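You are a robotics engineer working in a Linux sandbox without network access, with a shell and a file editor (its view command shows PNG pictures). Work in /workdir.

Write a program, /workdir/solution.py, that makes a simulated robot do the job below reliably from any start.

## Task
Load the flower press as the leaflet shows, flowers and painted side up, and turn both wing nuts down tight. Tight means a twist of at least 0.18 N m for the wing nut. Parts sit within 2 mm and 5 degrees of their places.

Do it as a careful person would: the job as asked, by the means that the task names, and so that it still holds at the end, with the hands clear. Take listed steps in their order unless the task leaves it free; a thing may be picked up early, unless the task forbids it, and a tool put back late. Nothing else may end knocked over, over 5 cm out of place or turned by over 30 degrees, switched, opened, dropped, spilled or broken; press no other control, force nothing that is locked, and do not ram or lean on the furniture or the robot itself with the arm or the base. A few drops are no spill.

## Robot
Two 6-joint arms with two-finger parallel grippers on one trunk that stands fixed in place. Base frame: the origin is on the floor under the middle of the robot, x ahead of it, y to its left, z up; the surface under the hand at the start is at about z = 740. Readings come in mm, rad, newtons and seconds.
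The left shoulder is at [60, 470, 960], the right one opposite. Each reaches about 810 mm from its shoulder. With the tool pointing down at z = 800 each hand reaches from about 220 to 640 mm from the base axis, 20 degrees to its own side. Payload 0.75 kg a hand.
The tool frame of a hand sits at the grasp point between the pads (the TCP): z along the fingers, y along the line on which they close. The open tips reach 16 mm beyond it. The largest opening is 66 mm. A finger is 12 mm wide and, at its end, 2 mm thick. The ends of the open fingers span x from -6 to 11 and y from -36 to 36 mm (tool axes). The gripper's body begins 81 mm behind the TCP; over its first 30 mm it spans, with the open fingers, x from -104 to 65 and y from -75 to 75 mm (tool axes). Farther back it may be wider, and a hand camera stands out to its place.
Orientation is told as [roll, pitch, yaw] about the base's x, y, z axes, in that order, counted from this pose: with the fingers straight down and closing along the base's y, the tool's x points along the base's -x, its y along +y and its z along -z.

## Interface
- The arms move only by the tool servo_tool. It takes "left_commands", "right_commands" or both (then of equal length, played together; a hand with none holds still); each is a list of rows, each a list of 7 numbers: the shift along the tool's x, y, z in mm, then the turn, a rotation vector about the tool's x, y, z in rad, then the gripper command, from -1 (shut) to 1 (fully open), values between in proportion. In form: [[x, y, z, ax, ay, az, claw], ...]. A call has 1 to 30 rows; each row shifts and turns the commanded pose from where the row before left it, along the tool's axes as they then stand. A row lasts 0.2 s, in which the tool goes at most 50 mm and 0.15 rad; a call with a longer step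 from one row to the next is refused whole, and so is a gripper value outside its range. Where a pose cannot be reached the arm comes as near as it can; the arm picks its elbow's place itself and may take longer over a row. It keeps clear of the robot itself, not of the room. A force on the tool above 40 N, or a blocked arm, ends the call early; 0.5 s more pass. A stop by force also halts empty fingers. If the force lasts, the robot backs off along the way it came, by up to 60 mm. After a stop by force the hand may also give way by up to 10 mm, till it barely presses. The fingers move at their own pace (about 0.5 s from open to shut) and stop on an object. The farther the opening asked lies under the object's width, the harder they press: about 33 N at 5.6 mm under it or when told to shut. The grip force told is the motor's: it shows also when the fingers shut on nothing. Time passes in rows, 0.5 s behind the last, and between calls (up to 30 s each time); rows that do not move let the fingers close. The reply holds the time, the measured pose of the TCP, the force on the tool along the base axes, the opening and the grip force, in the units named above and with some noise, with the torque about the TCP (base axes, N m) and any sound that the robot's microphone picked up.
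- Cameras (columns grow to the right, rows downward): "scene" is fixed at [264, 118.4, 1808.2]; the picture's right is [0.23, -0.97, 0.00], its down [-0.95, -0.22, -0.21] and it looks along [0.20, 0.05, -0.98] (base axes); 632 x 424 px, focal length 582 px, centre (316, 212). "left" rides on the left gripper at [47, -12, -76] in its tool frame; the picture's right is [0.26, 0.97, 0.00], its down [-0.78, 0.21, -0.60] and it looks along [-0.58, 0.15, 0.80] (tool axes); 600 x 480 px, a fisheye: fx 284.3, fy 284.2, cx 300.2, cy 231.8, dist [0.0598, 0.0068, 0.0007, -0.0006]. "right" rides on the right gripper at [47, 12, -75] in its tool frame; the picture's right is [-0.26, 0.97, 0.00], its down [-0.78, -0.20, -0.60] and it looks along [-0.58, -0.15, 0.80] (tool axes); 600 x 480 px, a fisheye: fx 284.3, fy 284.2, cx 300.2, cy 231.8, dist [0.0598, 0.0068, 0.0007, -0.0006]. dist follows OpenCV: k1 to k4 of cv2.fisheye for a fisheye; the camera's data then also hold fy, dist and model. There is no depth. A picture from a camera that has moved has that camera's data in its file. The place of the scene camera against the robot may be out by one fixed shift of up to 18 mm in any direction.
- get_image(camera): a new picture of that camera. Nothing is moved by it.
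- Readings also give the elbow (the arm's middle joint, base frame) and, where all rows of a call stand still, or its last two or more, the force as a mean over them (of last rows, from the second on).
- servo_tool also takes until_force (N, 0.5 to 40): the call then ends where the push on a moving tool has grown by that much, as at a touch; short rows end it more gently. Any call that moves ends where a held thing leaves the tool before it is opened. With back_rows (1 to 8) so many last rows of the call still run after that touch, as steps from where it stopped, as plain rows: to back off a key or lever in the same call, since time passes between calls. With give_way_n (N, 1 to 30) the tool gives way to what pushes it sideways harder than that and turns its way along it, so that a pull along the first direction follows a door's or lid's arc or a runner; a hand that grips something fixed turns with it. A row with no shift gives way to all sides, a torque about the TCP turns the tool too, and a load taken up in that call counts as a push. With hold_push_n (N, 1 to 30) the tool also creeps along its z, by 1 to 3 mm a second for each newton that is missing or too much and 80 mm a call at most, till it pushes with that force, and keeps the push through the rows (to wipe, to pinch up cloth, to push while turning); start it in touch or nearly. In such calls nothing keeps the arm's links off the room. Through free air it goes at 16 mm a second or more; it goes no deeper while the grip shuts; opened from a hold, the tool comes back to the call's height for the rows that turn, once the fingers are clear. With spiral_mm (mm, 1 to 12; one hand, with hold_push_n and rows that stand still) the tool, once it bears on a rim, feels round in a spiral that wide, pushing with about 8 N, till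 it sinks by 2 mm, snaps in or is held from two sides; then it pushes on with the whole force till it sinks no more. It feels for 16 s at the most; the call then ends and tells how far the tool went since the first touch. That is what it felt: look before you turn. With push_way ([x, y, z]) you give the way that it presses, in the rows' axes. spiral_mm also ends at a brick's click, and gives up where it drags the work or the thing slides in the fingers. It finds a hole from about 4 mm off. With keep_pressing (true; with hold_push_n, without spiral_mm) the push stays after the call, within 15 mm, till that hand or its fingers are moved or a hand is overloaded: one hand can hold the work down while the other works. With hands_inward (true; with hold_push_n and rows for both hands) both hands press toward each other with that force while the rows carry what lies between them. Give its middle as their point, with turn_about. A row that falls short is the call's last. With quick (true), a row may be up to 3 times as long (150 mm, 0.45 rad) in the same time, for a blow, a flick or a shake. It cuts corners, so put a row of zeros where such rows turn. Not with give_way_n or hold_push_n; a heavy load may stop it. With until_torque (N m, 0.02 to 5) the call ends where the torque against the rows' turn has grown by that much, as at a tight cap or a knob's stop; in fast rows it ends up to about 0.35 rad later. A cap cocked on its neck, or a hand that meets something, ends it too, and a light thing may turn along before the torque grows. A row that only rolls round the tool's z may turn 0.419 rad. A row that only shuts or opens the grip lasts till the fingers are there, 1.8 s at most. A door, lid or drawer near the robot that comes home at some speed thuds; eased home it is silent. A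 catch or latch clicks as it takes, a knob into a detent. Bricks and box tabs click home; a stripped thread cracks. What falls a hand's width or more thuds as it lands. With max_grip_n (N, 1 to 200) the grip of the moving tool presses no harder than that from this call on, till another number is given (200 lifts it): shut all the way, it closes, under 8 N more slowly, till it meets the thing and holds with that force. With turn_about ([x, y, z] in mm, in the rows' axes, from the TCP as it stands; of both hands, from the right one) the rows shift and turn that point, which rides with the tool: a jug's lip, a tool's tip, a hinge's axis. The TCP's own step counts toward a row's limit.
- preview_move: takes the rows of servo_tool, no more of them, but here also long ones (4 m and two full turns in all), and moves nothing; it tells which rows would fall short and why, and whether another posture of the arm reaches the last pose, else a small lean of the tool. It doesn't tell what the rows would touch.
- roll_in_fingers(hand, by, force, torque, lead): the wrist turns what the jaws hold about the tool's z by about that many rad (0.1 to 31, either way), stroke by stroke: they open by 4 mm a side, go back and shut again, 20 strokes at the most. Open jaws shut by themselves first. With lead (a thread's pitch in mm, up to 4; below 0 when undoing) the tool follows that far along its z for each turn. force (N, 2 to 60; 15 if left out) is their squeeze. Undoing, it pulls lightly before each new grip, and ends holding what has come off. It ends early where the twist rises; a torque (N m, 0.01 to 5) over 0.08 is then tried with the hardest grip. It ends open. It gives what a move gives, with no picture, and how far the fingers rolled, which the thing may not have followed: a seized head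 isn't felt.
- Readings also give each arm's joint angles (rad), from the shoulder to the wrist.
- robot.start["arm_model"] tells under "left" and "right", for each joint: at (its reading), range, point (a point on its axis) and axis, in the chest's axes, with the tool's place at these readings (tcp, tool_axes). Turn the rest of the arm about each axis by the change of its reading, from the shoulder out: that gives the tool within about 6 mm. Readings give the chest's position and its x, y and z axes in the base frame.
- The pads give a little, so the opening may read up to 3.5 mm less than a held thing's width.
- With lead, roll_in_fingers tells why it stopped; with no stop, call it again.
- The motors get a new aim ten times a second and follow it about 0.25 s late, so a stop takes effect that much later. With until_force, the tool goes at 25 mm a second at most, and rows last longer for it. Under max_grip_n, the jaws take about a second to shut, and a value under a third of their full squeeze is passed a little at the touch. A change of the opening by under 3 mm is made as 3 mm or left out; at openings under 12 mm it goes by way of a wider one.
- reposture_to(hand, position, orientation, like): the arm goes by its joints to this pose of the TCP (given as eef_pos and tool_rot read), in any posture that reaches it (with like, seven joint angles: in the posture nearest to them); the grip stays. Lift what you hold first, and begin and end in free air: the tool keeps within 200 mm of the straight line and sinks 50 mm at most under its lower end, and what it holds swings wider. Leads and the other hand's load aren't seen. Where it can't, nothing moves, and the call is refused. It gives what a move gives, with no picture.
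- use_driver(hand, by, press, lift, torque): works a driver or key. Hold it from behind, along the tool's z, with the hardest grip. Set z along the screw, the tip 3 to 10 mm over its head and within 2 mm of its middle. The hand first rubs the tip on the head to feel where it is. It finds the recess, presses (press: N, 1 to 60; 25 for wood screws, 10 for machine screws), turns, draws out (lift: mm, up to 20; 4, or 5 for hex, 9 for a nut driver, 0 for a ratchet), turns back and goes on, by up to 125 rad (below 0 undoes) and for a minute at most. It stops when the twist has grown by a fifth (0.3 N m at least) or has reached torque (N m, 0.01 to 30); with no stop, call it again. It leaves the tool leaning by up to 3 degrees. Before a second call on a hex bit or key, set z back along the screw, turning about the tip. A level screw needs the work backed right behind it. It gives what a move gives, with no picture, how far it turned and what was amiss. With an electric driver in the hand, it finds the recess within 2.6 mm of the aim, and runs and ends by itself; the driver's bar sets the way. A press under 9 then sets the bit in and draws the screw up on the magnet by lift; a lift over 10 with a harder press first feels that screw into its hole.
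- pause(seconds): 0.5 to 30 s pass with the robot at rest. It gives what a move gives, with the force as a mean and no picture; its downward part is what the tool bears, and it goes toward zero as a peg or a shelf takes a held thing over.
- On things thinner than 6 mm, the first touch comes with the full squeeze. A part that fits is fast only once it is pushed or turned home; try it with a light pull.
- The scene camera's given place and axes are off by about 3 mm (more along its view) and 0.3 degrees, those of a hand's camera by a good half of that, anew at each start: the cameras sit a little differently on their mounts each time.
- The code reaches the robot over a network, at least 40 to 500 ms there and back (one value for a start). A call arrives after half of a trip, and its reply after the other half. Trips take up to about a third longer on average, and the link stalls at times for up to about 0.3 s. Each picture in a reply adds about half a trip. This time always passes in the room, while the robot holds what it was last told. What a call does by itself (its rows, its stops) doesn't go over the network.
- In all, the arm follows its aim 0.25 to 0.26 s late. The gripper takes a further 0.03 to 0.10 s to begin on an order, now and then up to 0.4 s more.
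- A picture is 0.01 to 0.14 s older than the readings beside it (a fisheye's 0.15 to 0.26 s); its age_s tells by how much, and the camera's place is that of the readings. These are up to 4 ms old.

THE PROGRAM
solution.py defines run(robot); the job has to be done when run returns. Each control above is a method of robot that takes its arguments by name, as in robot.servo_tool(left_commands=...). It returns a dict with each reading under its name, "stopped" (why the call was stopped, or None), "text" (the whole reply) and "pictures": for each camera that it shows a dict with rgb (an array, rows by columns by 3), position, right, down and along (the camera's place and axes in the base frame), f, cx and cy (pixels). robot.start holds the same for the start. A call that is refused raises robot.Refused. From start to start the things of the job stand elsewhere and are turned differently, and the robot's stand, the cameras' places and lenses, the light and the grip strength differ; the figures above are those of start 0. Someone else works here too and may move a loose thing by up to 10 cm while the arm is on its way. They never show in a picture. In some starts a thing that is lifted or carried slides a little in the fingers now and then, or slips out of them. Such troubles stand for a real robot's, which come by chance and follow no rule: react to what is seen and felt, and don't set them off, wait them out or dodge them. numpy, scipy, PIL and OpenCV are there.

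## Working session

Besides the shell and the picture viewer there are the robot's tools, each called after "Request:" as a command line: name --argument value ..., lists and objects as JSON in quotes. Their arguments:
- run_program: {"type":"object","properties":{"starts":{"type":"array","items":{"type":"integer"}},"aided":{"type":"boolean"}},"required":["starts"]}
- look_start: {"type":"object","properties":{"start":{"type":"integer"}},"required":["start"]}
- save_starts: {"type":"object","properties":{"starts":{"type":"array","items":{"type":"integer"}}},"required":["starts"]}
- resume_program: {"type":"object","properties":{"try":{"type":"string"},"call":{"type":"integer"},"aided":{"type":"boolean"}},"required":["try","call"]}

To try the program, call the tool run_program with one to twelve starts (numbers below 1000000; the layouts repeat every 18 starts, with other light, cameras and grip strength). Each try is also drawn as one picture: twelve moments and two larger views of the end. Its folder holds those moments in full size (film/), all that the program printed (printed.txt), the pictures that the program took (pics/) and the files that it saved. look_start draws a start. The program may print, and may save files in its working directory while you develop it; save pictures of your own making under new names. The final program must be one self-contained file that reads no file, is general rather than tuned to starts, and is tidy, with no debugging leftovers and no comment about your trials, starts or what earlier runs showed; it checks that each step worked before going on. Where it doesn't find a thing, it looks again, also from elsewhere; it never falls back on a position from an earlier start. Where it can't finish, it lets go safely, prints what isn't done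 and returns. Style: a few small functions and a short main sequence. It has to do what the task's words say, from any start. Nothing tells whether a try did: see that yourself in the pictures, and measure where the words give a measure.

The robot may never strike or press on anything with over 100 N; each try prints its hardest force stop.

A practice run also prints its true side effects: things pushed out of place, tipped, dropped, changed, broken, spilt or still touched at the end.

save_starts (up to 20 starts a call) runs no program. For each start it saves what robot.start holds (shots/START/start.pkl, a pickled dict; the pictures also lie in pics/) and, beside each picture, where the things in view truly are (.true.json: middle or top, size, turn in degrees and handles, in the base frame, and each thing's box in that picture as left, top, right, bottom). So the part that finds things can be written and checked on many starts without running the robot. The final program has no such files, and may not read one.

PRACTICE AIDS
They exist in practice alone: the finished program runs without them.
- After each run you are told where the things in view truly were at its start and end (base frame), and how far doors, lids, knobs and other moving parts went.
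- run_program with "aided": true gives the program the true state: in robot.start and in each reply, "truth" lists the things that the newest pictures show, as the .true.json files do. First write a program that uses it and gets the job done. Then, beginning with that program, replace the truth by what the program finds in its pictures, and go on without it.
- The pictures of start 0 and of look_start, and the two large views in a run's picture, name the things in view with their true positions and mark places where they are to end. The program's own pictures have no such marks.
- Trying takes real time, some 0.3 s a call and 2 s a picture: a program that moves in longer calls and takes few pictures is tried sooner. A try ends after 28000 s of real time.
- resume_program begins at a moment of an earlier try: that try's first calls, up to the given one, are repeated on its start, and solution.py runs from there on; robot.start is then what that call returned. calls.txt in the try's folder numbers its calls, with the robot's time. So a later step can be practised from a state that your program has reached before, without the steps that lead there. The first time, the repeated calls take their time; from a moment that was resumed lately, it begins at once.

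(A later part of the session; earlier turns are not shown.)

View /workdir/pics/m.png

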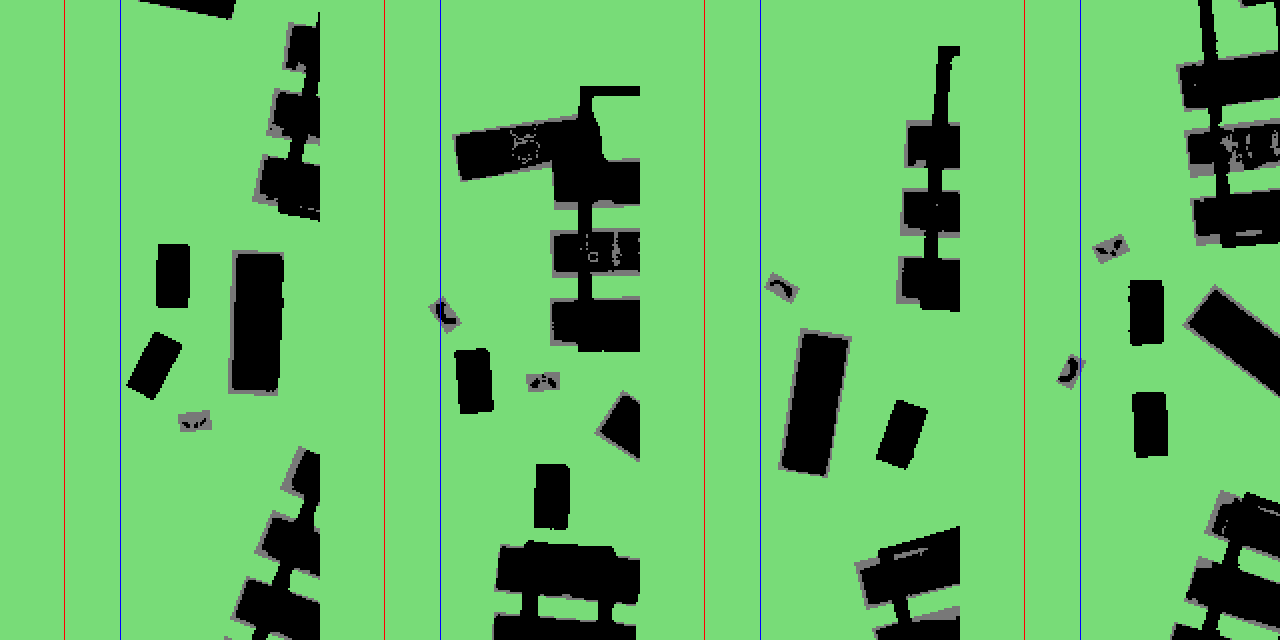

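```bash
cd /workdir; wc -l src/*.py exp/*.py; cat build.sh; cat ed.py
```

```text
    22 src/a0_const.py
    69 src/a_geom.py
   206 src/c_see.py
   136 src/d_find.py
   185 src/e_arm.py
   148 src/f_survey.py
   156 src/g_plan.py
   189 src/h_skills.py
   139 src/i_steps.py
    28 src/j_main.py
     3 exp/all.py
    18 exp/all2.py
    31 exp/arm0.py
    37 exp/base.py
    46 exp/dbg.py
    28 exp/e1.py
    19 exp/e10.py
    21 exp/e11.py
    40 exp/e12.py
    36 exp/e13.py
    39 exp/e14.py
    57 exp/e15.py
    46 exp/e16.py
    55 exp/e17.py
    49 exp/e18.py
    18 exp/e19.py
    18 exp/e2.py
    19 exp/e3.py
    23 exp/e4.py
    43 exp/e5.py
    56 exp/e6.py
    22 exp/e7.py
    82 exp/e8.py
    36 exp/e9.py
    23 exp/kin.py
    44 exp/nutlib.py
  2187 total
#!/bin/sh
cd /workdir; cat src/a_geom.py src/a0_const.py src/c_see.py src/d_find.py src/e_arm.py src/f_survey.py src/g_plan.py src/h_skills.py src/i_steps.py src/j_main.py exp/dbg.py "$@" > solution.py
def sub(f,a,b,n=1):
    s=open(f).read(); assert a in s,(f,a); open(f,'w').write(s.replace(a,b) if n==0 else s.replace(a,b,n))
def between(f,a,b,new):
    s=open(f).read();i=s.index(a);j=s.index(b,i) if b else len(s);open(f,'w').write(s[:i]+new+s[j:])
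K,C,D,E,F,G,H,I,J=[f'/workdir/src/{x}.py' for x in('a0_const','c_see','d_find','e_arm','f_survey','g_plan','h_skills','i_steps','j_main')]
```

```bash
cd /workdir; cat src/a_geom.py src/a0_const.py src/c_see.py
```

```text
import cv2
import numpy as np
from scipy.spatial.transform import Rotation

inv = np.linalg.inv
norm = np.linalg.norm


def frame(R=np.eye(3), p=(0, 0, 0)):
    M = np.eye(4)
    M[:3, :3], M[:3, 3] = R, p
    return M


def shift(x=0, y=0, z=0):
    return frame(p=(x, y, z))


def turn(axis, angle):
    c, s = np.cos(angle), np.sin(angle)
    i, j = {"x": (1, 2), "y": (2, 0), "z": (0, 1)}[axis]
    M = np.eye(4)
    M[i, i], M[i, j], M[j, i], M[j, j] = c, -s, s, c
    return M


def twist(v):
    return frame(cv2.Rodrigues(np.array(v[3:], float))[0], v[:3])


def untwist(M):
    R = M[:3, :3]
    sine = np.array([R[2, 1] - R[1, 2], R[0, 2] - R[2, 0], R[1, 0] - R[0, 1]]) / 2
    return np.concatenate([M[:3, 3], sine * np.arctan2(norm(sine), (np.trace(R) - 1) / 2) / (norm(sine) + 1e-18)])


def place(M, points):
    return np.asarray(points, float) @ M[:3, :3].T + M[:3, 3]


def flat(x, y, z, yaw):
    return shift(x, y, z) @ turn("z", yaw)


def heading(M):
    return np.arctan2(M[1, 0], M[0, 0])


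DOWN = turn("y", np.pi)
SHOULDER = {"left": np.array([60., 470, 960]), "right": np.array([60., -470, 960])}
UPPER, BEND, FORE, HAND = 305.82, 0.19547, 300., 199.75


def forward(side, q):
    """Pose of the TCP for the six joint angles."""
    return (shift(*SHOULDER[side]) @ turn("z", q[0]) @ turn("y", q[1] + BEND) @ shift(z=UPPER)
            @ turn("y", q[2] - BEND) @ shift(z=FORE) @ turn("z", q[3]) @ turn("y", q[4])
            @ turn("z", q[5]) @ shift(z=HAND))


def inverse(side, M):
    """Joint angles for a pose of the TCP; a pose out of reach gives a straight elbow."""
    w = M[:3, 3] - HAND * M[:3, 2] - SHOULDER[side]
    elbow = np.arccos(np.clip((w @ w - UPPER ** 2 - FORE ** 2) / (2 * UPPER * FORE), -1, 1))
    waist = np.arctan2(w[1], w[0])
    lean = np.arctan2(norm(w[:2]), w[2]) - np.arctan2(FORE * np.sin(elbow), UPPER + FORE * np.cos(elbow))
    W = (turn("z", waist) @ turn("y", lean + elbow)).T @ M
    return np.array([waist, lean - BEND, elbow + BEND, np.arctan2(W[1, 2], W[0, 2]),
                     np.arccos(np.clip(W[2, 2], -1, 1)), np.arctan2(W[2, 1], -W[2, 0])])
TABLE = 740.
BOLTS, BOLT_LENGTH = (-70, 70), 48
LOOSE = (20, 20, 20, .2, .2, .2)
THICKNESS = {"pad": 4, "daisy": 3, "violet": 3, "fern": 3, "board": 12, "base": 14}
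MOUNT = {side: frame(Rotation.from_euler("xyz", (-36.65, 0, 90 + 14.83 * s), degrees=True).as_matrix(), (47.1, 12.55 * s, -75.75))
         for side, s in (("left", -1), ("right", 1))}
FINGER = np.array([(7., 0, 16), (-2, 0, 16), (7, 4, 15), (-17, 0, -54), (20, 0, -60), (30, 28, -59), (-36, 41, -81)])
METAL = (.25, .19)
CONTRAST = np.array([(200, -200, 0), (65, 65, -130), (25, 25, 25)], np.float32)
LEVEL = (5, 5, .3, .01, .01, .01)
WING = np.array([(5.7, 1.4), (11.3, 3.4), (17, 10.3), (16.3, 17.2), (11.6, 17.8), (8.9, 16.3), (5.3, 8.6)])
RESTING = {"pad": TABLE + 18, "daisy": TABLE + 17, "violet": TABLE + 17, "fern": TABLE + 17, "base": TABLE + 14}
BAND = np.array([3, 18, 6, 3.2, 4.5, 3.9]) * 1e-3
SOFTNESS = np.array([0, 1, .36, 1.12, .49, 1])
ERRORS = np.array([.02, .015, .015, .04, .03, .05] + [1.5] * 3 + [.004] * 3 + [2.5] * 3 + [.012] * 2)
TRUNK, CLEAR, CELL = 201., 850., 2.5
SHELL = np.array([(x * a, y * b, z) for x, y, z in ((14, 62, -60), (25, 25, -162)) for a in (1, -1) for b in (1, -1)] + [(-94, 0, -149), (56, 0, -80)])
PINCH = np.array([2.5, 0, 11])
LAYERS = ("pad", "daisy", "pad", "violet", "pad", "fern", "pad", "board")
TIGHT, STROKES = .5, 12
STACK = sum(THICKNESS[kind] for kind in LAYERS)
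FORCE = {"pad": 10, "daisy": 8, "violet": 8, "fern": 8, "board": 25, "base": 200, "washer": 15, "nut": 25}


# ---------------------------------------------------------------- pictures

class View:
    """A picture of a hand camera, and the camera's pose in the frame in which things are sought."""

    def __init__(self, picture, mount, joints, opening):
        self.joints, self.pose = joints, mount
        self.focal, self.centre = np.array([picture["f"], picture["fy"]]), np.array([picture["cx"], picture["cy"]])
        self.lens = np.r_[picture["dist"][::-1], 1]
        self.clear = self.free_of_fingers(picture["rgb"].shape[:2], opening)
        rgb = cv2.GaussianBlur(picture["rgb"].astype(np.float32), (0, 0), .6) + 2
        r, g, b = cv2.split(rgb)
        table = (g > .97 * r) & (g > 1.1 * b) & (g > 50) & (self.clear > 0)
        self.rgb = rgb / np.median(rgb[table] if table.any() else rgb.reshape(-1, 3), 0)

    def free_of_fingers(self, shape, opening):
        rows, columns = np.indices(shape)
        clear = (np.hypot(columns - self.centre[0], rows - self.centre[1]) < 340) & (rows < 410)
        clear = clear.astype(np.uint8)
        share = np.linspace(0, 1, 6)[:, None, None, None]
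        hull = (FINGER[:, None] * share + FINGER * (1 - share)).reshape(-1, 3) + (0, opening / 2, 0)
        for sign in (1, -1):
            cv2.fillConvexPoly(clear, cv2.convexHull(self.pixels(np.eye(4), hull * (1, sign, 1)).astype(np.int32)), 0)
        return cv2.erode(clear, np.ones((7, 7), np.uint8)).astype(np.float32)

    def pixels(self, pose, points):
        p = place(inv(self.pose) @ pose, points)
        off_axis = np.hypot(p[..., 0], p[..., 1]) + 1e-9
        angle = np.arctan2(off_axis, p[..., 2])
        return p[..., :2] * (angle * np.polyval(self.lens, angle ** 2) / off_axis)[..., None] * self.focal + self.centre

    def colours(self, pose, points):
        """For a 2-D array of points: tint (red and blue, against the table's), brightness and whether seen."""
        pixels = self.pixels(pose, points)
        rgb = sample(self.rgb, pixels)
        return tint_of(rgb), rgb[..., 1], sample(self.clear, pixels) > .99


def tint_of(rgb):
    return np.log((rgb[..., ::2] + 1e-3) / (rgb[..., 1:2] + 1e-3))


def grid(half_x, half_y, step):
    x, y = np.meshgrid(np.arange(-half_x, half_x + step / 2, step), np.arange(-half_y, half_y + step / 2, step))
    return np.dstack([x, y, 0 * x])


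def sample(image, pixels):
    return cv2.remap(image, pixels.astype(np.float32), None, cv2.INTER_LINEAR)


def ring(centre, radius, count):
    """Outline of a level circle: rows of point, tangent and weight."""
    a = np.linspace(0, 2 * np.pi, count, endpoint=False)
    return np.c_[centre + radius * np.c_[np.cos(a), np.sin(a), 0 * a], -np.sin(a), np.cos(a), 0 * a, 1 + 0 * a]


def line(start, end, count, weight=1.):
    way = np.subtract(end, start, dtype=float)
    return np.c_[start + np.outer((np.arange(count) + .5) / count, way), np.tile([*way / norm(way), weight], (count, 1))]


def slab(eye, thickness):
    """Outline of a plate whose top is at z = 0; where a side shows, its edges are less distinct."""
    corners = np.array([(1, -1), (1, 1), (-1, 1), (-1, -1), (1, -1)]) * (85, 27)
    sides = []
    for a, b in zip(corners, corners[1:]):
        shows = (eye[:2] - (a + b) / 2) @ (a + b) > 0
        for z in {-thickness * shows, 0 if thickness > 8 else -thickness * shows}:
            sides.append(line((*a, z), (*b, z), 45, .2 if shows else 1))
    return np.vstack(sides)


def plate_outline(thickness):
    return lambda eye: np.vstack([slab(eye, thickness)] + [ring((x, 0, 0), 3.7, 20) for x in BOLTS])


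def bolt_outline(eye, x, low):
    """The silhouette of a bolt, anticlockwise: its flanks and the far rim of its chamfered tip."""
    away = np.array([x - eye[0], -eye[1], 0])
    sine, slant = min(3 / norm(away), 1), norm(away) / (eye[2] - BOLT_LENGTH)
    away /= norm(away)
    left, right = ((x, 0, 0) + 3 * (side * np.sqrt(1 - sine ** 2) * np.cross((0, 0, 1), away) - sine * away) for side in (1, -1))
    rim = ring((x, 0, BOLT_LENGTH - 1), 3, 40)
    outward = (rim[:, :3] - (x, 0, 0)) @ away / 3
    rim[outward * slant > 1, :3] = ring((x, 0, BOLT_LENGTH), 2, 40)[outward * slant > 1, :3]
    foot, top = (0, 0, max(low + 2.5, BOLT_LENGTH - 20)), (0, 0, BOLT_LENGTH - 1.5)
    return np.vstack([line(right + foot, right + top, 12, min(slant, 1)), rim[outward > -sine], line(left + top, left + foot, 12, min(slant, 1))])


def bolts_outline(stack, bolts=BOLTS):
    return lambda eye: np.vstack([bolt_outline(eye, x, stack) for x in bolts])


def press_outline(stack):
    """Outline of the base, whose top is at z = 0, under a stack of some height."""
    return lambda eye: np.vstack([slab(eye, THICKNESS["base"] + stack) + (0, 0, stack, 0, 0, 0, 0), bolts_outline(stack)(eye)])


def washer_outline(eye):
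    """Of each of its two walls, the rim that shows against the ground."""
    rows = np.vstack([ring(0, 9, 40), ring(0, 3.5, 20)])
    rows[:, 2] = -2 * ((rows[:, :2] @ eye[:2] > 0) == (np.arange(60) < 40))
    return rows


def nut_outline(eye):
    """Rims of the hub and of the wings: z is the nut's axis, from its foot, and y runs along the wings."""
    parts, face = [], 1.4 * np.sign(eye[0])
    for z, radius, faces in ((0, 7, eye[2] < 0), (8.3, 6, eye[2] > 8.3)):
        rim = ring((0, 0, z), radius, 24)
        parts += [rim, ring((0, 0, z), 3.4, 16)] if faces else [rim[rim[:, :2] @ eye[:2] > 0]]
    for side in (1, -1):
        for (y, z), (y2, z2) in zip(WING, WING[1:]):
            shows = (z2 - z) * (side * eye[1] - y) > (y2 - y) * (eye[2] - z)
            parts += [line((x, side * y, z), (x, side * y2, z2), 5, .5 if shows else 1) for x in (face, -face)[:1 + shows]]
    rows = np.vstack(parts)
    sight = eye - rows[:, :3]
    x, y, z = (rows[:, :3] + np.arange(1, 26.)[:, None, None] * sight / norm(sight, axis=1, keepdims=True)).T
    hub = (abs(np.hypot(x, y) - 5) < 1.7 - z / 8.3) & (abs(z - 4.15) < 4)
    wing = (abs(x) < 1.2) & np.all([(z2 - z1) * (abs(y) - y1) < (y2 - y1) * (z - z1) for (y1, z1), (y2, z2) in zip(WING, np.roll(WING, -1, 0))], 0)
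    return rows[~np.any(hub | wing, 1)]


OUTLINES = {kind: plate_outline(thickness) for kind, thickness in THICKNESS.items()}
OUTLINES.update(base=press_outline(0), washer=washer_outline, nut=nut_outline)


def project(view, pose, outline):
    """The rows of an outline, their pixels and the directions along them in the picture."""
    rows = outline((inv(pose) @ view.pose)[:3, 3])
    pixels = view.pixels(pose, rows[:, :3])
    along = view.pixels(pose, rows[:, :3] + .1 * rows[:, 3:6]) - pixels
    return rows, pixels, along / (norm(along, axis=1, keepdims=True) + 1e-12)


def trace(view, pose, outline, radius):
    """Finds the edge across each point of an outline, within so many pixels."""
    rows, pixels, along = project(view, pose, outline)
    across = along[:, ::-1] * (-1, 1)
    steps = np.arange(-radius - 1, radius + 1.1, .5)
    spots = pixels[:, None] + across[:, None] * steps[:, None]
    profile = sum(sample(view.rgb, spots + k * along[:, None]) for k in (-1, 0, 1)) @ CONTRAST.T / 3
    slope = norm(profile[:, 2:] - profile[:, :-2], axis=2)
    best = np.argmax(slope[:, 1:-1] * np.exp(-.5 * (steps[2:-2] / radius) ** 2), 1)
    a, b, c = (slope[np.arange(len(rows)), best + k] for k in range(3))
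    offset = steps[2 + best] + .5 * np.clip(.5 * (a - c) / np.minimum(a - 2 * b + c, -1e-6), -1, 1)
    seen = sample(view.clear, spots).min(1) > .99
    return rows[seen, :3], (pixels + across * offset[:, None])[seen], across[seen], rows[seen, 6], b[seen] > 4


def fit(view, guess, outline, slack, radii=(12, 8, 5, 3, 2, 2), pivot=None):
    """Moves a pose until its outline lies on the picture's edges; slack is how far it may shift and turn about a pivot.

    Gives the pose, its information matrix and the share of the visible outline that was matched.
    """
    pivot = guess if pivot is None else pivot
    change, prior, attached = np.zeros(6), np.diag(1 / np.square(slack)), inv(pivot) @ guess

    def misses(change):
        return ((view.pixels(pivot @ twist(change) @ attached, points) - edge) * across).sum(1)

    for radius in radii:
        points, edge, across, worth, found = trace(view, pivot @ twist(change) @ attached, outline, radius)
        slopes = np.stack([misses(change + 1e-4 * e) - misses(change - 1e-4 * e) for e in np.eye(6)], 1) / 2e-4
        for _ in range(3):
            miss = misses(change)
            pull = slopes.T * worth * found / (1 + (miss / (.2 * radius)) ** 2) * (2 / radius) ** 2
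            information = pull @ slopes
            change = change - np.linalg.solve(information + prior, pull @ miss + prior @ change)
    return pivot @ twist(change) @ attached, information, worth[found & (abs(misses(change)) < .8)].sum() / (worth.sum() + 8)


def any_edge(view, spots, across):
    step = np.square((sample(view.rgb, spots + 1.5 * across) - sample(view.rgb, spots - 1.5 * across)) @ CONTRAST.T).sum(2)
    return step / (step + 150)


def outer_edge(view, spots, across):
    """Whether the ground's tint ends just here, as it does at no shadow and at no glint."""
    ground, outer, inner = (tint_of(sample(view.rgb, spots + k * across)) for k in (12, 2, -2))
    return np.exp(-np.square(norm(outer - ground, axis=2) / .15)) - np.exp(-np.square(norm(inner - ground, axis=2) / .15))


def evidence(view, pose, outline, offsets, judge):
    """How much edge a picture shows along an outline, for each of many small shifts of its pose."""
    rows, pixels, along = project(view, pose, outline)
    slopes = [view.pixels(shift(*e) @ pose, rows[:, :3]) - pixels for e in np.eye(3)]
    worth = rows[:, 6] * (sample(view.clear, pixels[None])[0] > .99)
    return judge(view, pixels + np.tensordot(offsets, slopes, 1), along[:, ::-1] * (-1, 1)) @ worth / (worth.sum() + 8)


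def seek(view, guesses, outline, slack, span, pivot=None, judge=any_edge, tries=8):
    """Slides some guesses by up to span mm, level or in a pivot's x and y, and gives the best fit of the likeliest."""
    step = min(norm(guesses[0][:3, 3] - view.pose[:3, 3]) / 150, span / 6)
    offsets = grid(span, span, step).reshape(-1, 3) @ (np.eye(3) if pivot is None else pivot[:3, :3].T)
    scores = np.array([evidence(view, guess, outline, offsets, judge) for guess in guesses])
    fits = []
    for _ in range(tries):
        which, where = np.unravel_index(scores.argmax(), scores.shape)
        scores[which, norm(offsets - offsets[where], axis=1) < 2.1 * step] = 0
        start = shift(*offsets[where]) @ guesses[which]
        fits.append(fit(view, start, outline, slack, (3, 2, 2), shift(*start[:3, 3]) if pivot is None else pivot))
    return max(fits, key=lambda found: found[2])
```

```bash
cd /workdir; cat src/d_find.py src/e_arm.py
```

```text
# ---------------------------------------------------------------- finding things

class Thing:
    """A part of the press: its kind, its pose, the information matrix of that pose and how well its outline matched."""

    def __init__(self, kind, pose, information=None, matched=0):
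        self.kind, self.pose, self.information, self.matched = kind, pose, information, matched


def spot_shapes(mask, seen, step, inner, outer, span, least):
    """Places and turns at which a map's mask fills one shape and is empty in a rim around it, best first."""
    size = int(norm(outer, axis=1).max() / step) + 1
    angles = np.arange(0, span, span / 30) if span > 1 else [0]
    scores = []
    for angle in angles:
        kernels = np.zeros((2, 2 * size + 1, 2 * size + 1), np.float32)
        for kernel, corners in zip(kernels, (inner, outer)):
            corners = corners @ turn("z", angle)[:2, :2].T / step + size
            cv2.fillPoly(kernel, [np.round(corners * 16).astype(np.int32)], 1, shift=4)
        kernels[1] -= cv2.dilate(kernels[0], np.ones((5, 5), np.uint8))
        filled, spilt = (cv2.filter2D(np.where(seen, mask, unknown).astype(np.float32), -1, kernel / kernel.sum())
                         for kernel, unknown in zip(kernels, (.6, .3)))
        scores.append(filled - spilt)
    best, which = np.max(scores, 0), np.argmax(scores, 0)
    peaks = np.argwhere((best > least) & (best == cv2.dilate(best, np.ones((size | 1, size | 1), np.uint8))))
    return [(tuple(p), angles[which[tuple(p)]]) for p in sorted(peaks, key=lambda p: -best[tuple(p)])]


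def box(half_x, half_y):
    return np.array([(1., 1), (-1, 1), (-1, -1), (1, -1)]) * (half_x, half_y)


def has_bolts(view, pose, stack=0):
    tint, _, seen = view.colours(pose, [[(bolt, 0, z) for z in np.linspace(max(stack + 3, 10), 45, 18)] for bolt in BOLTS])
    return np.sum((norm(tint - METAL, axis=2) < .17) & seen) > max(.6 * seen.sum(), 10)


def kind_of_plate(view, pose):
    """Tells a plate by the colour of its margin, its flowers and its bolts or holes; None if it is no plate."""
    points = grid(81, 23, 1)
    tint, light, seen = view.colours(pose, points)
    x, y = abs(points[..., 0]), abs(points[..., 1])
    if seen.mean() < .65:
        return None
    margin = seen & (y > 19)
    red, blue = ground = np.median(tint[margin], 0)
    flowers = tint[seen & (x < 55) & (y < 16) & (norm(tint - ground, axis=2) > .25)]
    holes = [light[seen & (np.hypot(points[..., 0] - b, y) < 2.5)] for b in BOLTS]
    holes = [np.median(hole) < .82 * np.median(light[margin]) for hole in holes if len(hole) > 15]
    plain = len(flowers) < 300
    if plain and red > .3 and blue < 0 and has_bolts(view, pose):
        return "base"
    if not holes or not all(holes):
        return None
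    if plain:
        return "pad" if red > .3 and blue < 0 else None
    if blue > 0:
        return "fern" if red > .25 else "daisy"
    return "violet" if np.median(flowers[:, 1]) > .4 else "board"


def table_map(view, height, step):
    """The table below a view as a map: its points, their tint, and which of them are well seen."""
    span = min(1.7 * (view.pose[2, 3] - TABLE), 450)
    points = grid(span, span, step) + (*view.pose[:2, 3], height)
    tint, _, seen = view.colours(np.eye(4), points)
    seen &= (norm(points - view.pose[:3, 3], axis=2) < 2 * (view.pose[2, 3] - TABLE)) & (abs(points[..., 0] - 520) < 330) & (abs(points[..., 1]) < 760)
    x, y, width, height = cv2.boundingRect(seen.astype(np.uint8))
    part = np.s_[max(y - 20, 0):y + height + 20, max(x - 20, 0):x + width + 20]
    return points[part], tint[part], seen[part]


def plate_shapes(view, height):
    points, tint, seen = table_map(view, height, 2.5)
    return [(*points[at][:2], yaw) for at, yaw in spot_shapes(norm(tint, axis=2) > .2, seen, 2.5, box(82, 24), box(96, 38), np.pi, .42)]


def find_press(view, stack):
    """The base, standing level with a stack of some height on it."""
    found = []
    for x, y, yaw in plate_shapes(view, RESTING["base"] + stack / 2):
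        guesses = around(flat(x, y, RESTING["base"], yaw), 7)
        pose, information, matched = best_fit(view, guesses, press_outline(stack), (15, 15, 1, .003, .003, .2), (10, 6, 3, 2))
        if matched > .6 and has_bolts(view, pose, stack):
            found.append(Thing("base", flat(*pose[:2, 3], RESTING["base"], heading(pose)), information, matched))
    return found


def find_plates(view):
    plates = []
    for x, y, yaw in plate_shapes(view, TABLE + 16):
        pose = fit(view, flat(x, y, TABLE + 16, yaw), OUTLINES["pad"], LOOSE)[0]
        kind = kind_of_plate(view, pose)
        if kind:
            level = flat(x, y, RESTING.get(kind, TABLE + 12), heading(pose))
            pose, information, matched = max((fit(view, start, OUTLINES[kind], LOOSE, (8, 5, 3, 2, 2)) for start in (pose, level)), key=lambda found: found[2])
            if matched > (.6 if kind == "base" else .7) and all(norm(pose[:3, 3] - other.pose[:3, 3]) > 30 for other in plates):
                plates.append(Thing(kind, pose, information, matched))
    return plates


def find_washers(view):
    """Washers on their rests, with the y axis along the rest."""
    points, tint, seen = table_map(view, TABLE + 16, 1.25)
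    washers = []
    for at, _ in spot_shapes(norm(tint - METAL, axis=2) < .18, seen, 1.25, ring(0, 8, 12)[:, :2], ring(0, 15, 12)[:, :2], .1, .5):
        pose, information, matched = fit(view, shift(*points[at]), washer_outline, LEVEL, (4, 3, 2))
        turns = np.radians(np.arange(0, 360, 5))
        scores = []
        for yaw in turns:
            rest = grid(28, 47, 2)
            wood, _, shown = view.colours(pose @ turn("z", yaw) @ shift(0, 22, -10), rest)
            inside = (abs(rest[..., 0]) < 20) & (abs(rest[..., 1]) < 39)
            scores.append(np.mean(((wood[..., 0] > .3) == inside) & shown))
        if matched > .55 and max(scores) > .65:
            washers.append(Thing("washer", pose @ turn("z", turns[np.argmax(scores)]), information, matched))
    return washers


def find_nuts(view):
    """Wing nuts that lie on their side."""
    points, tint, seen = table_map(view, TABLE + 7, 1.25)
    grey = (norm(tint - METAL, axis=2) < .2) & (norm(tint, axis=2) > .17)
    half = np.vstack([(0, 0), WING, (0, 8)])
    shape = np.vstack([half, half[::-1] * (-1, 1)])[:, ::-1] - (9, 0)
    nuts = []
    for at, yaw in spot_shapes(grey, seen, 1.25, shape, box(16, 24), 2 * np.pi, .55):
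        guess = flat(*points[at], yaw) @ shift(x=-9) @ turn("y", np.pi / 2)
        pose, information, matched = fit(view, guess, nut_outline, (.3, 5, 5, .3, .01, .01), (4, 3, 2))
        around = view.colours(shift(*pose[:3, 3] + 9 * pose[:3, 2]), ring(0, 22, 40)[None, :, :3])[0]
        wings = view.colours(pose, [[(0, y, z) for y in (-13, -11, 11, 13) for z in (8, 10, 12, 14)]])[0]
        if matched > .62 and np.mean(norm(around, axis=2) < .17) > .6 and norm(np.median(wings[0], 0) - METAL) < .17:
            nuts.append(Thing("nut", pose, information, matched))
    return nuts


# ---------------------------------------------------------------- the arms

class Trouble(Exception):
    """A step did not work."""


def must(chosen, what):
    if chosen is None:
        raise Trouble(f"found no way to take {what}")
    return chosen


def sag(q):
    """How far each soft joint's aim has to lead it to bear the arm's weight."""
    def energy(q):
        return 9.4 * forward("left", q)[2, 2] + 13.3 * np.cos(q[1] + q[2]) + 18.3 * np.cos(q[1] + BEND)
    return SOFTNESS * [energy(q + 1e-3 * e) - energy(q) for e in np.eye(6)]


class Rig:
    """The robot and its newest readings."""

    def __init__(self, robot):
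        self.robot, self.reply = robot, robot.start

    def call(self, control, **arguments):
        self.reply = getattr(self.robot, control)(**arguments)
        return self.reply["stopped"]


class Arm:
    """One arm, steered by its joints. Poses are true ones: the readings plus the offsets found by calibrate."""

    def __init__(self, rig, side):
        self.rig, self.side, self.sign = rig, side, 1 if side == "left" else -1
        self.sightings, self.claw = [], 1.
        self.load = self.grasp = self.held = None
        self.band = BAND
        self.adjust(0 * ERRORS)
        self.aim = self.joints() + sag(self.joints())

    def read(self, name):
        return self.rig.reply[f"{self.side}_{name}"]

    def joints(self):
        return inverse(self.side, frame(Rotation.from_euler("xyz", self.read("tool_rot")).as_matrix(), self.read("eef_pos")) @ DOWN)

    def adjust(self, errors):
        """Sets the errors of the joints' zeros, of the camera's mount and of the arm's own mount."""
        self.errors = errors
        self.offsets, camera, stand = np.split(errors * ERRORS, [6, 12])
        self.mount = MOUNT[self.side] @ twist(camera)
        self.stand = shift(*SHOULDER[self.side]) @ twist([*stand, 0]) @ shift(*-SHOULDER[self.side])

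    def tool(self, joints):
        return self.stand @ forward(self.side, joints + self.offsets)

    def solve(self, pose):
        return inverse(self.side, inv(self.stand) @ pose) - self.offsets

    def pose(self):
        return self.tool(self.joints())

    def reaches(self, pose, elbow=.33):
        """Whether a pose lies within the joints' ranges and clear of the robot's body."""
        q = self.solve(pose)
        x, _, z = place(forward(self.side, q), SHELL).T
        return (q[1] < 1.19 and q[2] > BEND + elbow and abs(q[3]) < 2.8 and .2 < q[4] < 2.1 and abs(q[5]) < 2.9
                and np.min(x + .5 * np.maximum(z - 806, 0)) > TRUNK)

    def send(self, aims, **options):
        """Plays joint aims, one per row; tells why it was stopped, if it was."""
        poses = [forward(self.side, q) for q in [self.aim, *aims]]
        rows = [[*untwist(inv(a) @ b).tolist(), self.claw] for a, b in zip(poses, poses[1:])]
        for first in range(0, len(rows), 30):
            stopped = self.rig.call("servo_tool", **{self.side + "_commands": rows[first:first + 30]}, **options)
            if stopped or "out of reach" in self.rig.reply["text"]:
                note("stopped", self.side, stopped, [t for t in self.rig.reply["text"].split("\n") if "out of reach" in t])
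                self.aim = self.joints()
                return stopped or "out of reach"
        self.aim = aims[-1]

    def move(self, goal, straight=False, pace=1., touching=False, **options):
        """Goes to a pose, leading every joint by its friction and its sag."""
        start, end = self.joints(), self.solve(goal)
        here = self.pose()
        spin = untwist(inv(here) @ goal) * (0, 0, 0, 1, 1, 1)

        def between(t):
            if straight:
                return self.solve(shift(*t * (goal - here)[:3, 3]) @ here @ twist(t * spin))
            return start + t * (end - start)

        poses = [forward(self.side, between(t)) for t in np.linspace(0, 1, 9)]
        steps = np.array([untwist(inv(a) @ b) for a, b in zip(poses, poses[1:])])
        count = int(8 * max(norm(steps[:, :3], axis=1).max() / 32, norm(steps[:, 3:], axis=1).max() / .1) / pace) + 1
        way = [between(t) for t in np.linspace(0, 1, count + 1)]
        senses = np.clip(np.diff(way, axis=0) * count / .003, -1, 1)
        leads = [self.band * sense + sag(q) for sense, q in zip(senses, way[1:])]
        aims = [start + leads[0]] + [q + lead for q, lead in zip(way[1:], leads)]
        first = int(np.abs(aims[0] - self.aim).max() / .045) + 1
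        aims = [self.aim + (aims[0] - self.aim) * k / first for k in range(1, first)] + aims
        stopped = self.send(aims + [aims[-1]] * 2 + [end + sag(end)], **options)
        if not stopped and not touching:
            error = np.clip(self.joints() - end, -.03, .03)
            self.aim = self.aim + .3 * error
            self.band = np.clip(self.band - .25 * error * np.trunc(senses[-1]), .5 * BAND, 2 * BAND)
        record("move", self.side, start, end, self.joints(), self.band, touching, self.read("contact_force"))
        return stopped

    def settle(self, goal, within=1.5, **options):
        """Goes to a pose and corrects until the tool is within so many mm of it."""
        for _ in range(5):
            stopped = self.move(goal, **options)
            if stopped or norm(untwist(inv(goal) @ self.pose()) * (1, 1, 1, 60, 60, 60)) < within:
                return stopped

    def roll(self, aim, end, step, **options):
        """Rolls the last joint alone to an angle, in steps of that size, while the others keep to an aim."""
        angles = np.linspace(self.aim[5], end, int(abs(end - self.aim[5]) / step) + 2)
        return self.send([np.r_[aim[:5], angle] for angle in angles], **options)

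    def grip(self, opening, force=200):
        """Sets the fingers and gives their opening."""
        self.claw = opening / 33 - 1
        self.send([self.aim] * (6 if opening == 0 else 3), max_grip_n=force)
        return self.read("width")

    def holds(self):
        return self.load and -4 < self.read("width") - self.grasp.width < 2

    def look(self):
        picture = self.rig.robot.get_image(camera=self.side)["pictures"][self.side]
        view = self.posed(View(picture, self.mount, self.joints(), self.read("width")))
        record("pic", self.side, "", picture, view.joints, self.read("width"), view.pose, self.mount)
        return view

    def posed(self, view):
        view.pose = self.tool(view.joints) @ self.mount
        return view

    def remember(self, view, plate):
        """Keeps the sight of a level plate for calibrate."""
        if plate.kind in RESTING:
            sight = inv(view.pose) @ plate.pose
            floor = [.15 + norm(sight[:3, 3]) / 1500] * 3 + [.001] * 3
            spread = inv(plate.information + np.diag(1 / np.square(LOOSE))) + np.diag(np.square(floor))
            self.sightings.append((plate.kind, view.joints, sight, np.linalg.cholesky(inv(spread)).T))


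def calibrate(arms):
    """Finds the arms' errors with which all sights of the level plates agree."""
    plates, sights, n = [], [], len(ERRORS)
    for number, arm in enumerate(arms):
        for kind, q, sight, weight in arm.sightings:
            M = arm.tool(q) @ arm.mount @ sight
            same = [i for i, (k, x, y, _) in enumerate(plates) if k == kind and norm(M[:2, 3] - (x, y)) < 40]
            if not same:
                plates.append((kind, *M[:2, 3], heading(M)))
            owner = same[0] if same else len(plates) - 1
            columns = np.r_[n * number + np.arange(n), n * len(arms) + 3 * owner + np.arange(3)]
            sights.append((columns, (arm, plates[owner], q, sight, weight)))

    def miss(x, arm, plate, q, sight, weight):
        arm.adjust(x[:n])
        seen = arm.tool(q) @ arm.mount @ sight
        px, py, yaw = plate[1:] + x[n:] * (30, 30, .2)
        yaw += np.pi * np.round((heading(seen) - yaw) / np.pi)
        return weight @ untwist(inv(seen) @ flat(px, py, RESTING[plate[0]], yaw))

    x = np.concatenate([arm.errors for arm in arms] + [np.zeros(3 * len(plates))])
    for tolerance in (100, 30, 10, 5, 3, 3, 3):
        normal, pull = np.eye(len(x)), x.copy()
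        for columns, sight in sights:
            r = miss(x[columns], *sight)
            slopes = np.stack([miss(x[columns] + 1e-4 * e, *sight) - r for e in np.eye(n + 3)], 1) / 1e-4
            trust = 1 / (1 + r @ r / tolerance ** 2)
            normal[np.ix_(columns, columns)] += trust * slopes.T @ slopes
            pull[columns] += trust * slopes.T @ r
        x -= np.linalg.solve(normal, pull)
    note("calibrated", len(sights), len(plates), x[:n * len(arms)].round(1), np.percentile([norm(miss(x[c], *s)) for c, s in sights], [50, 80, 100]))
    for number, arm in enumerate(arms):
        arm.adjust(x[n * number:n * number + n])
```

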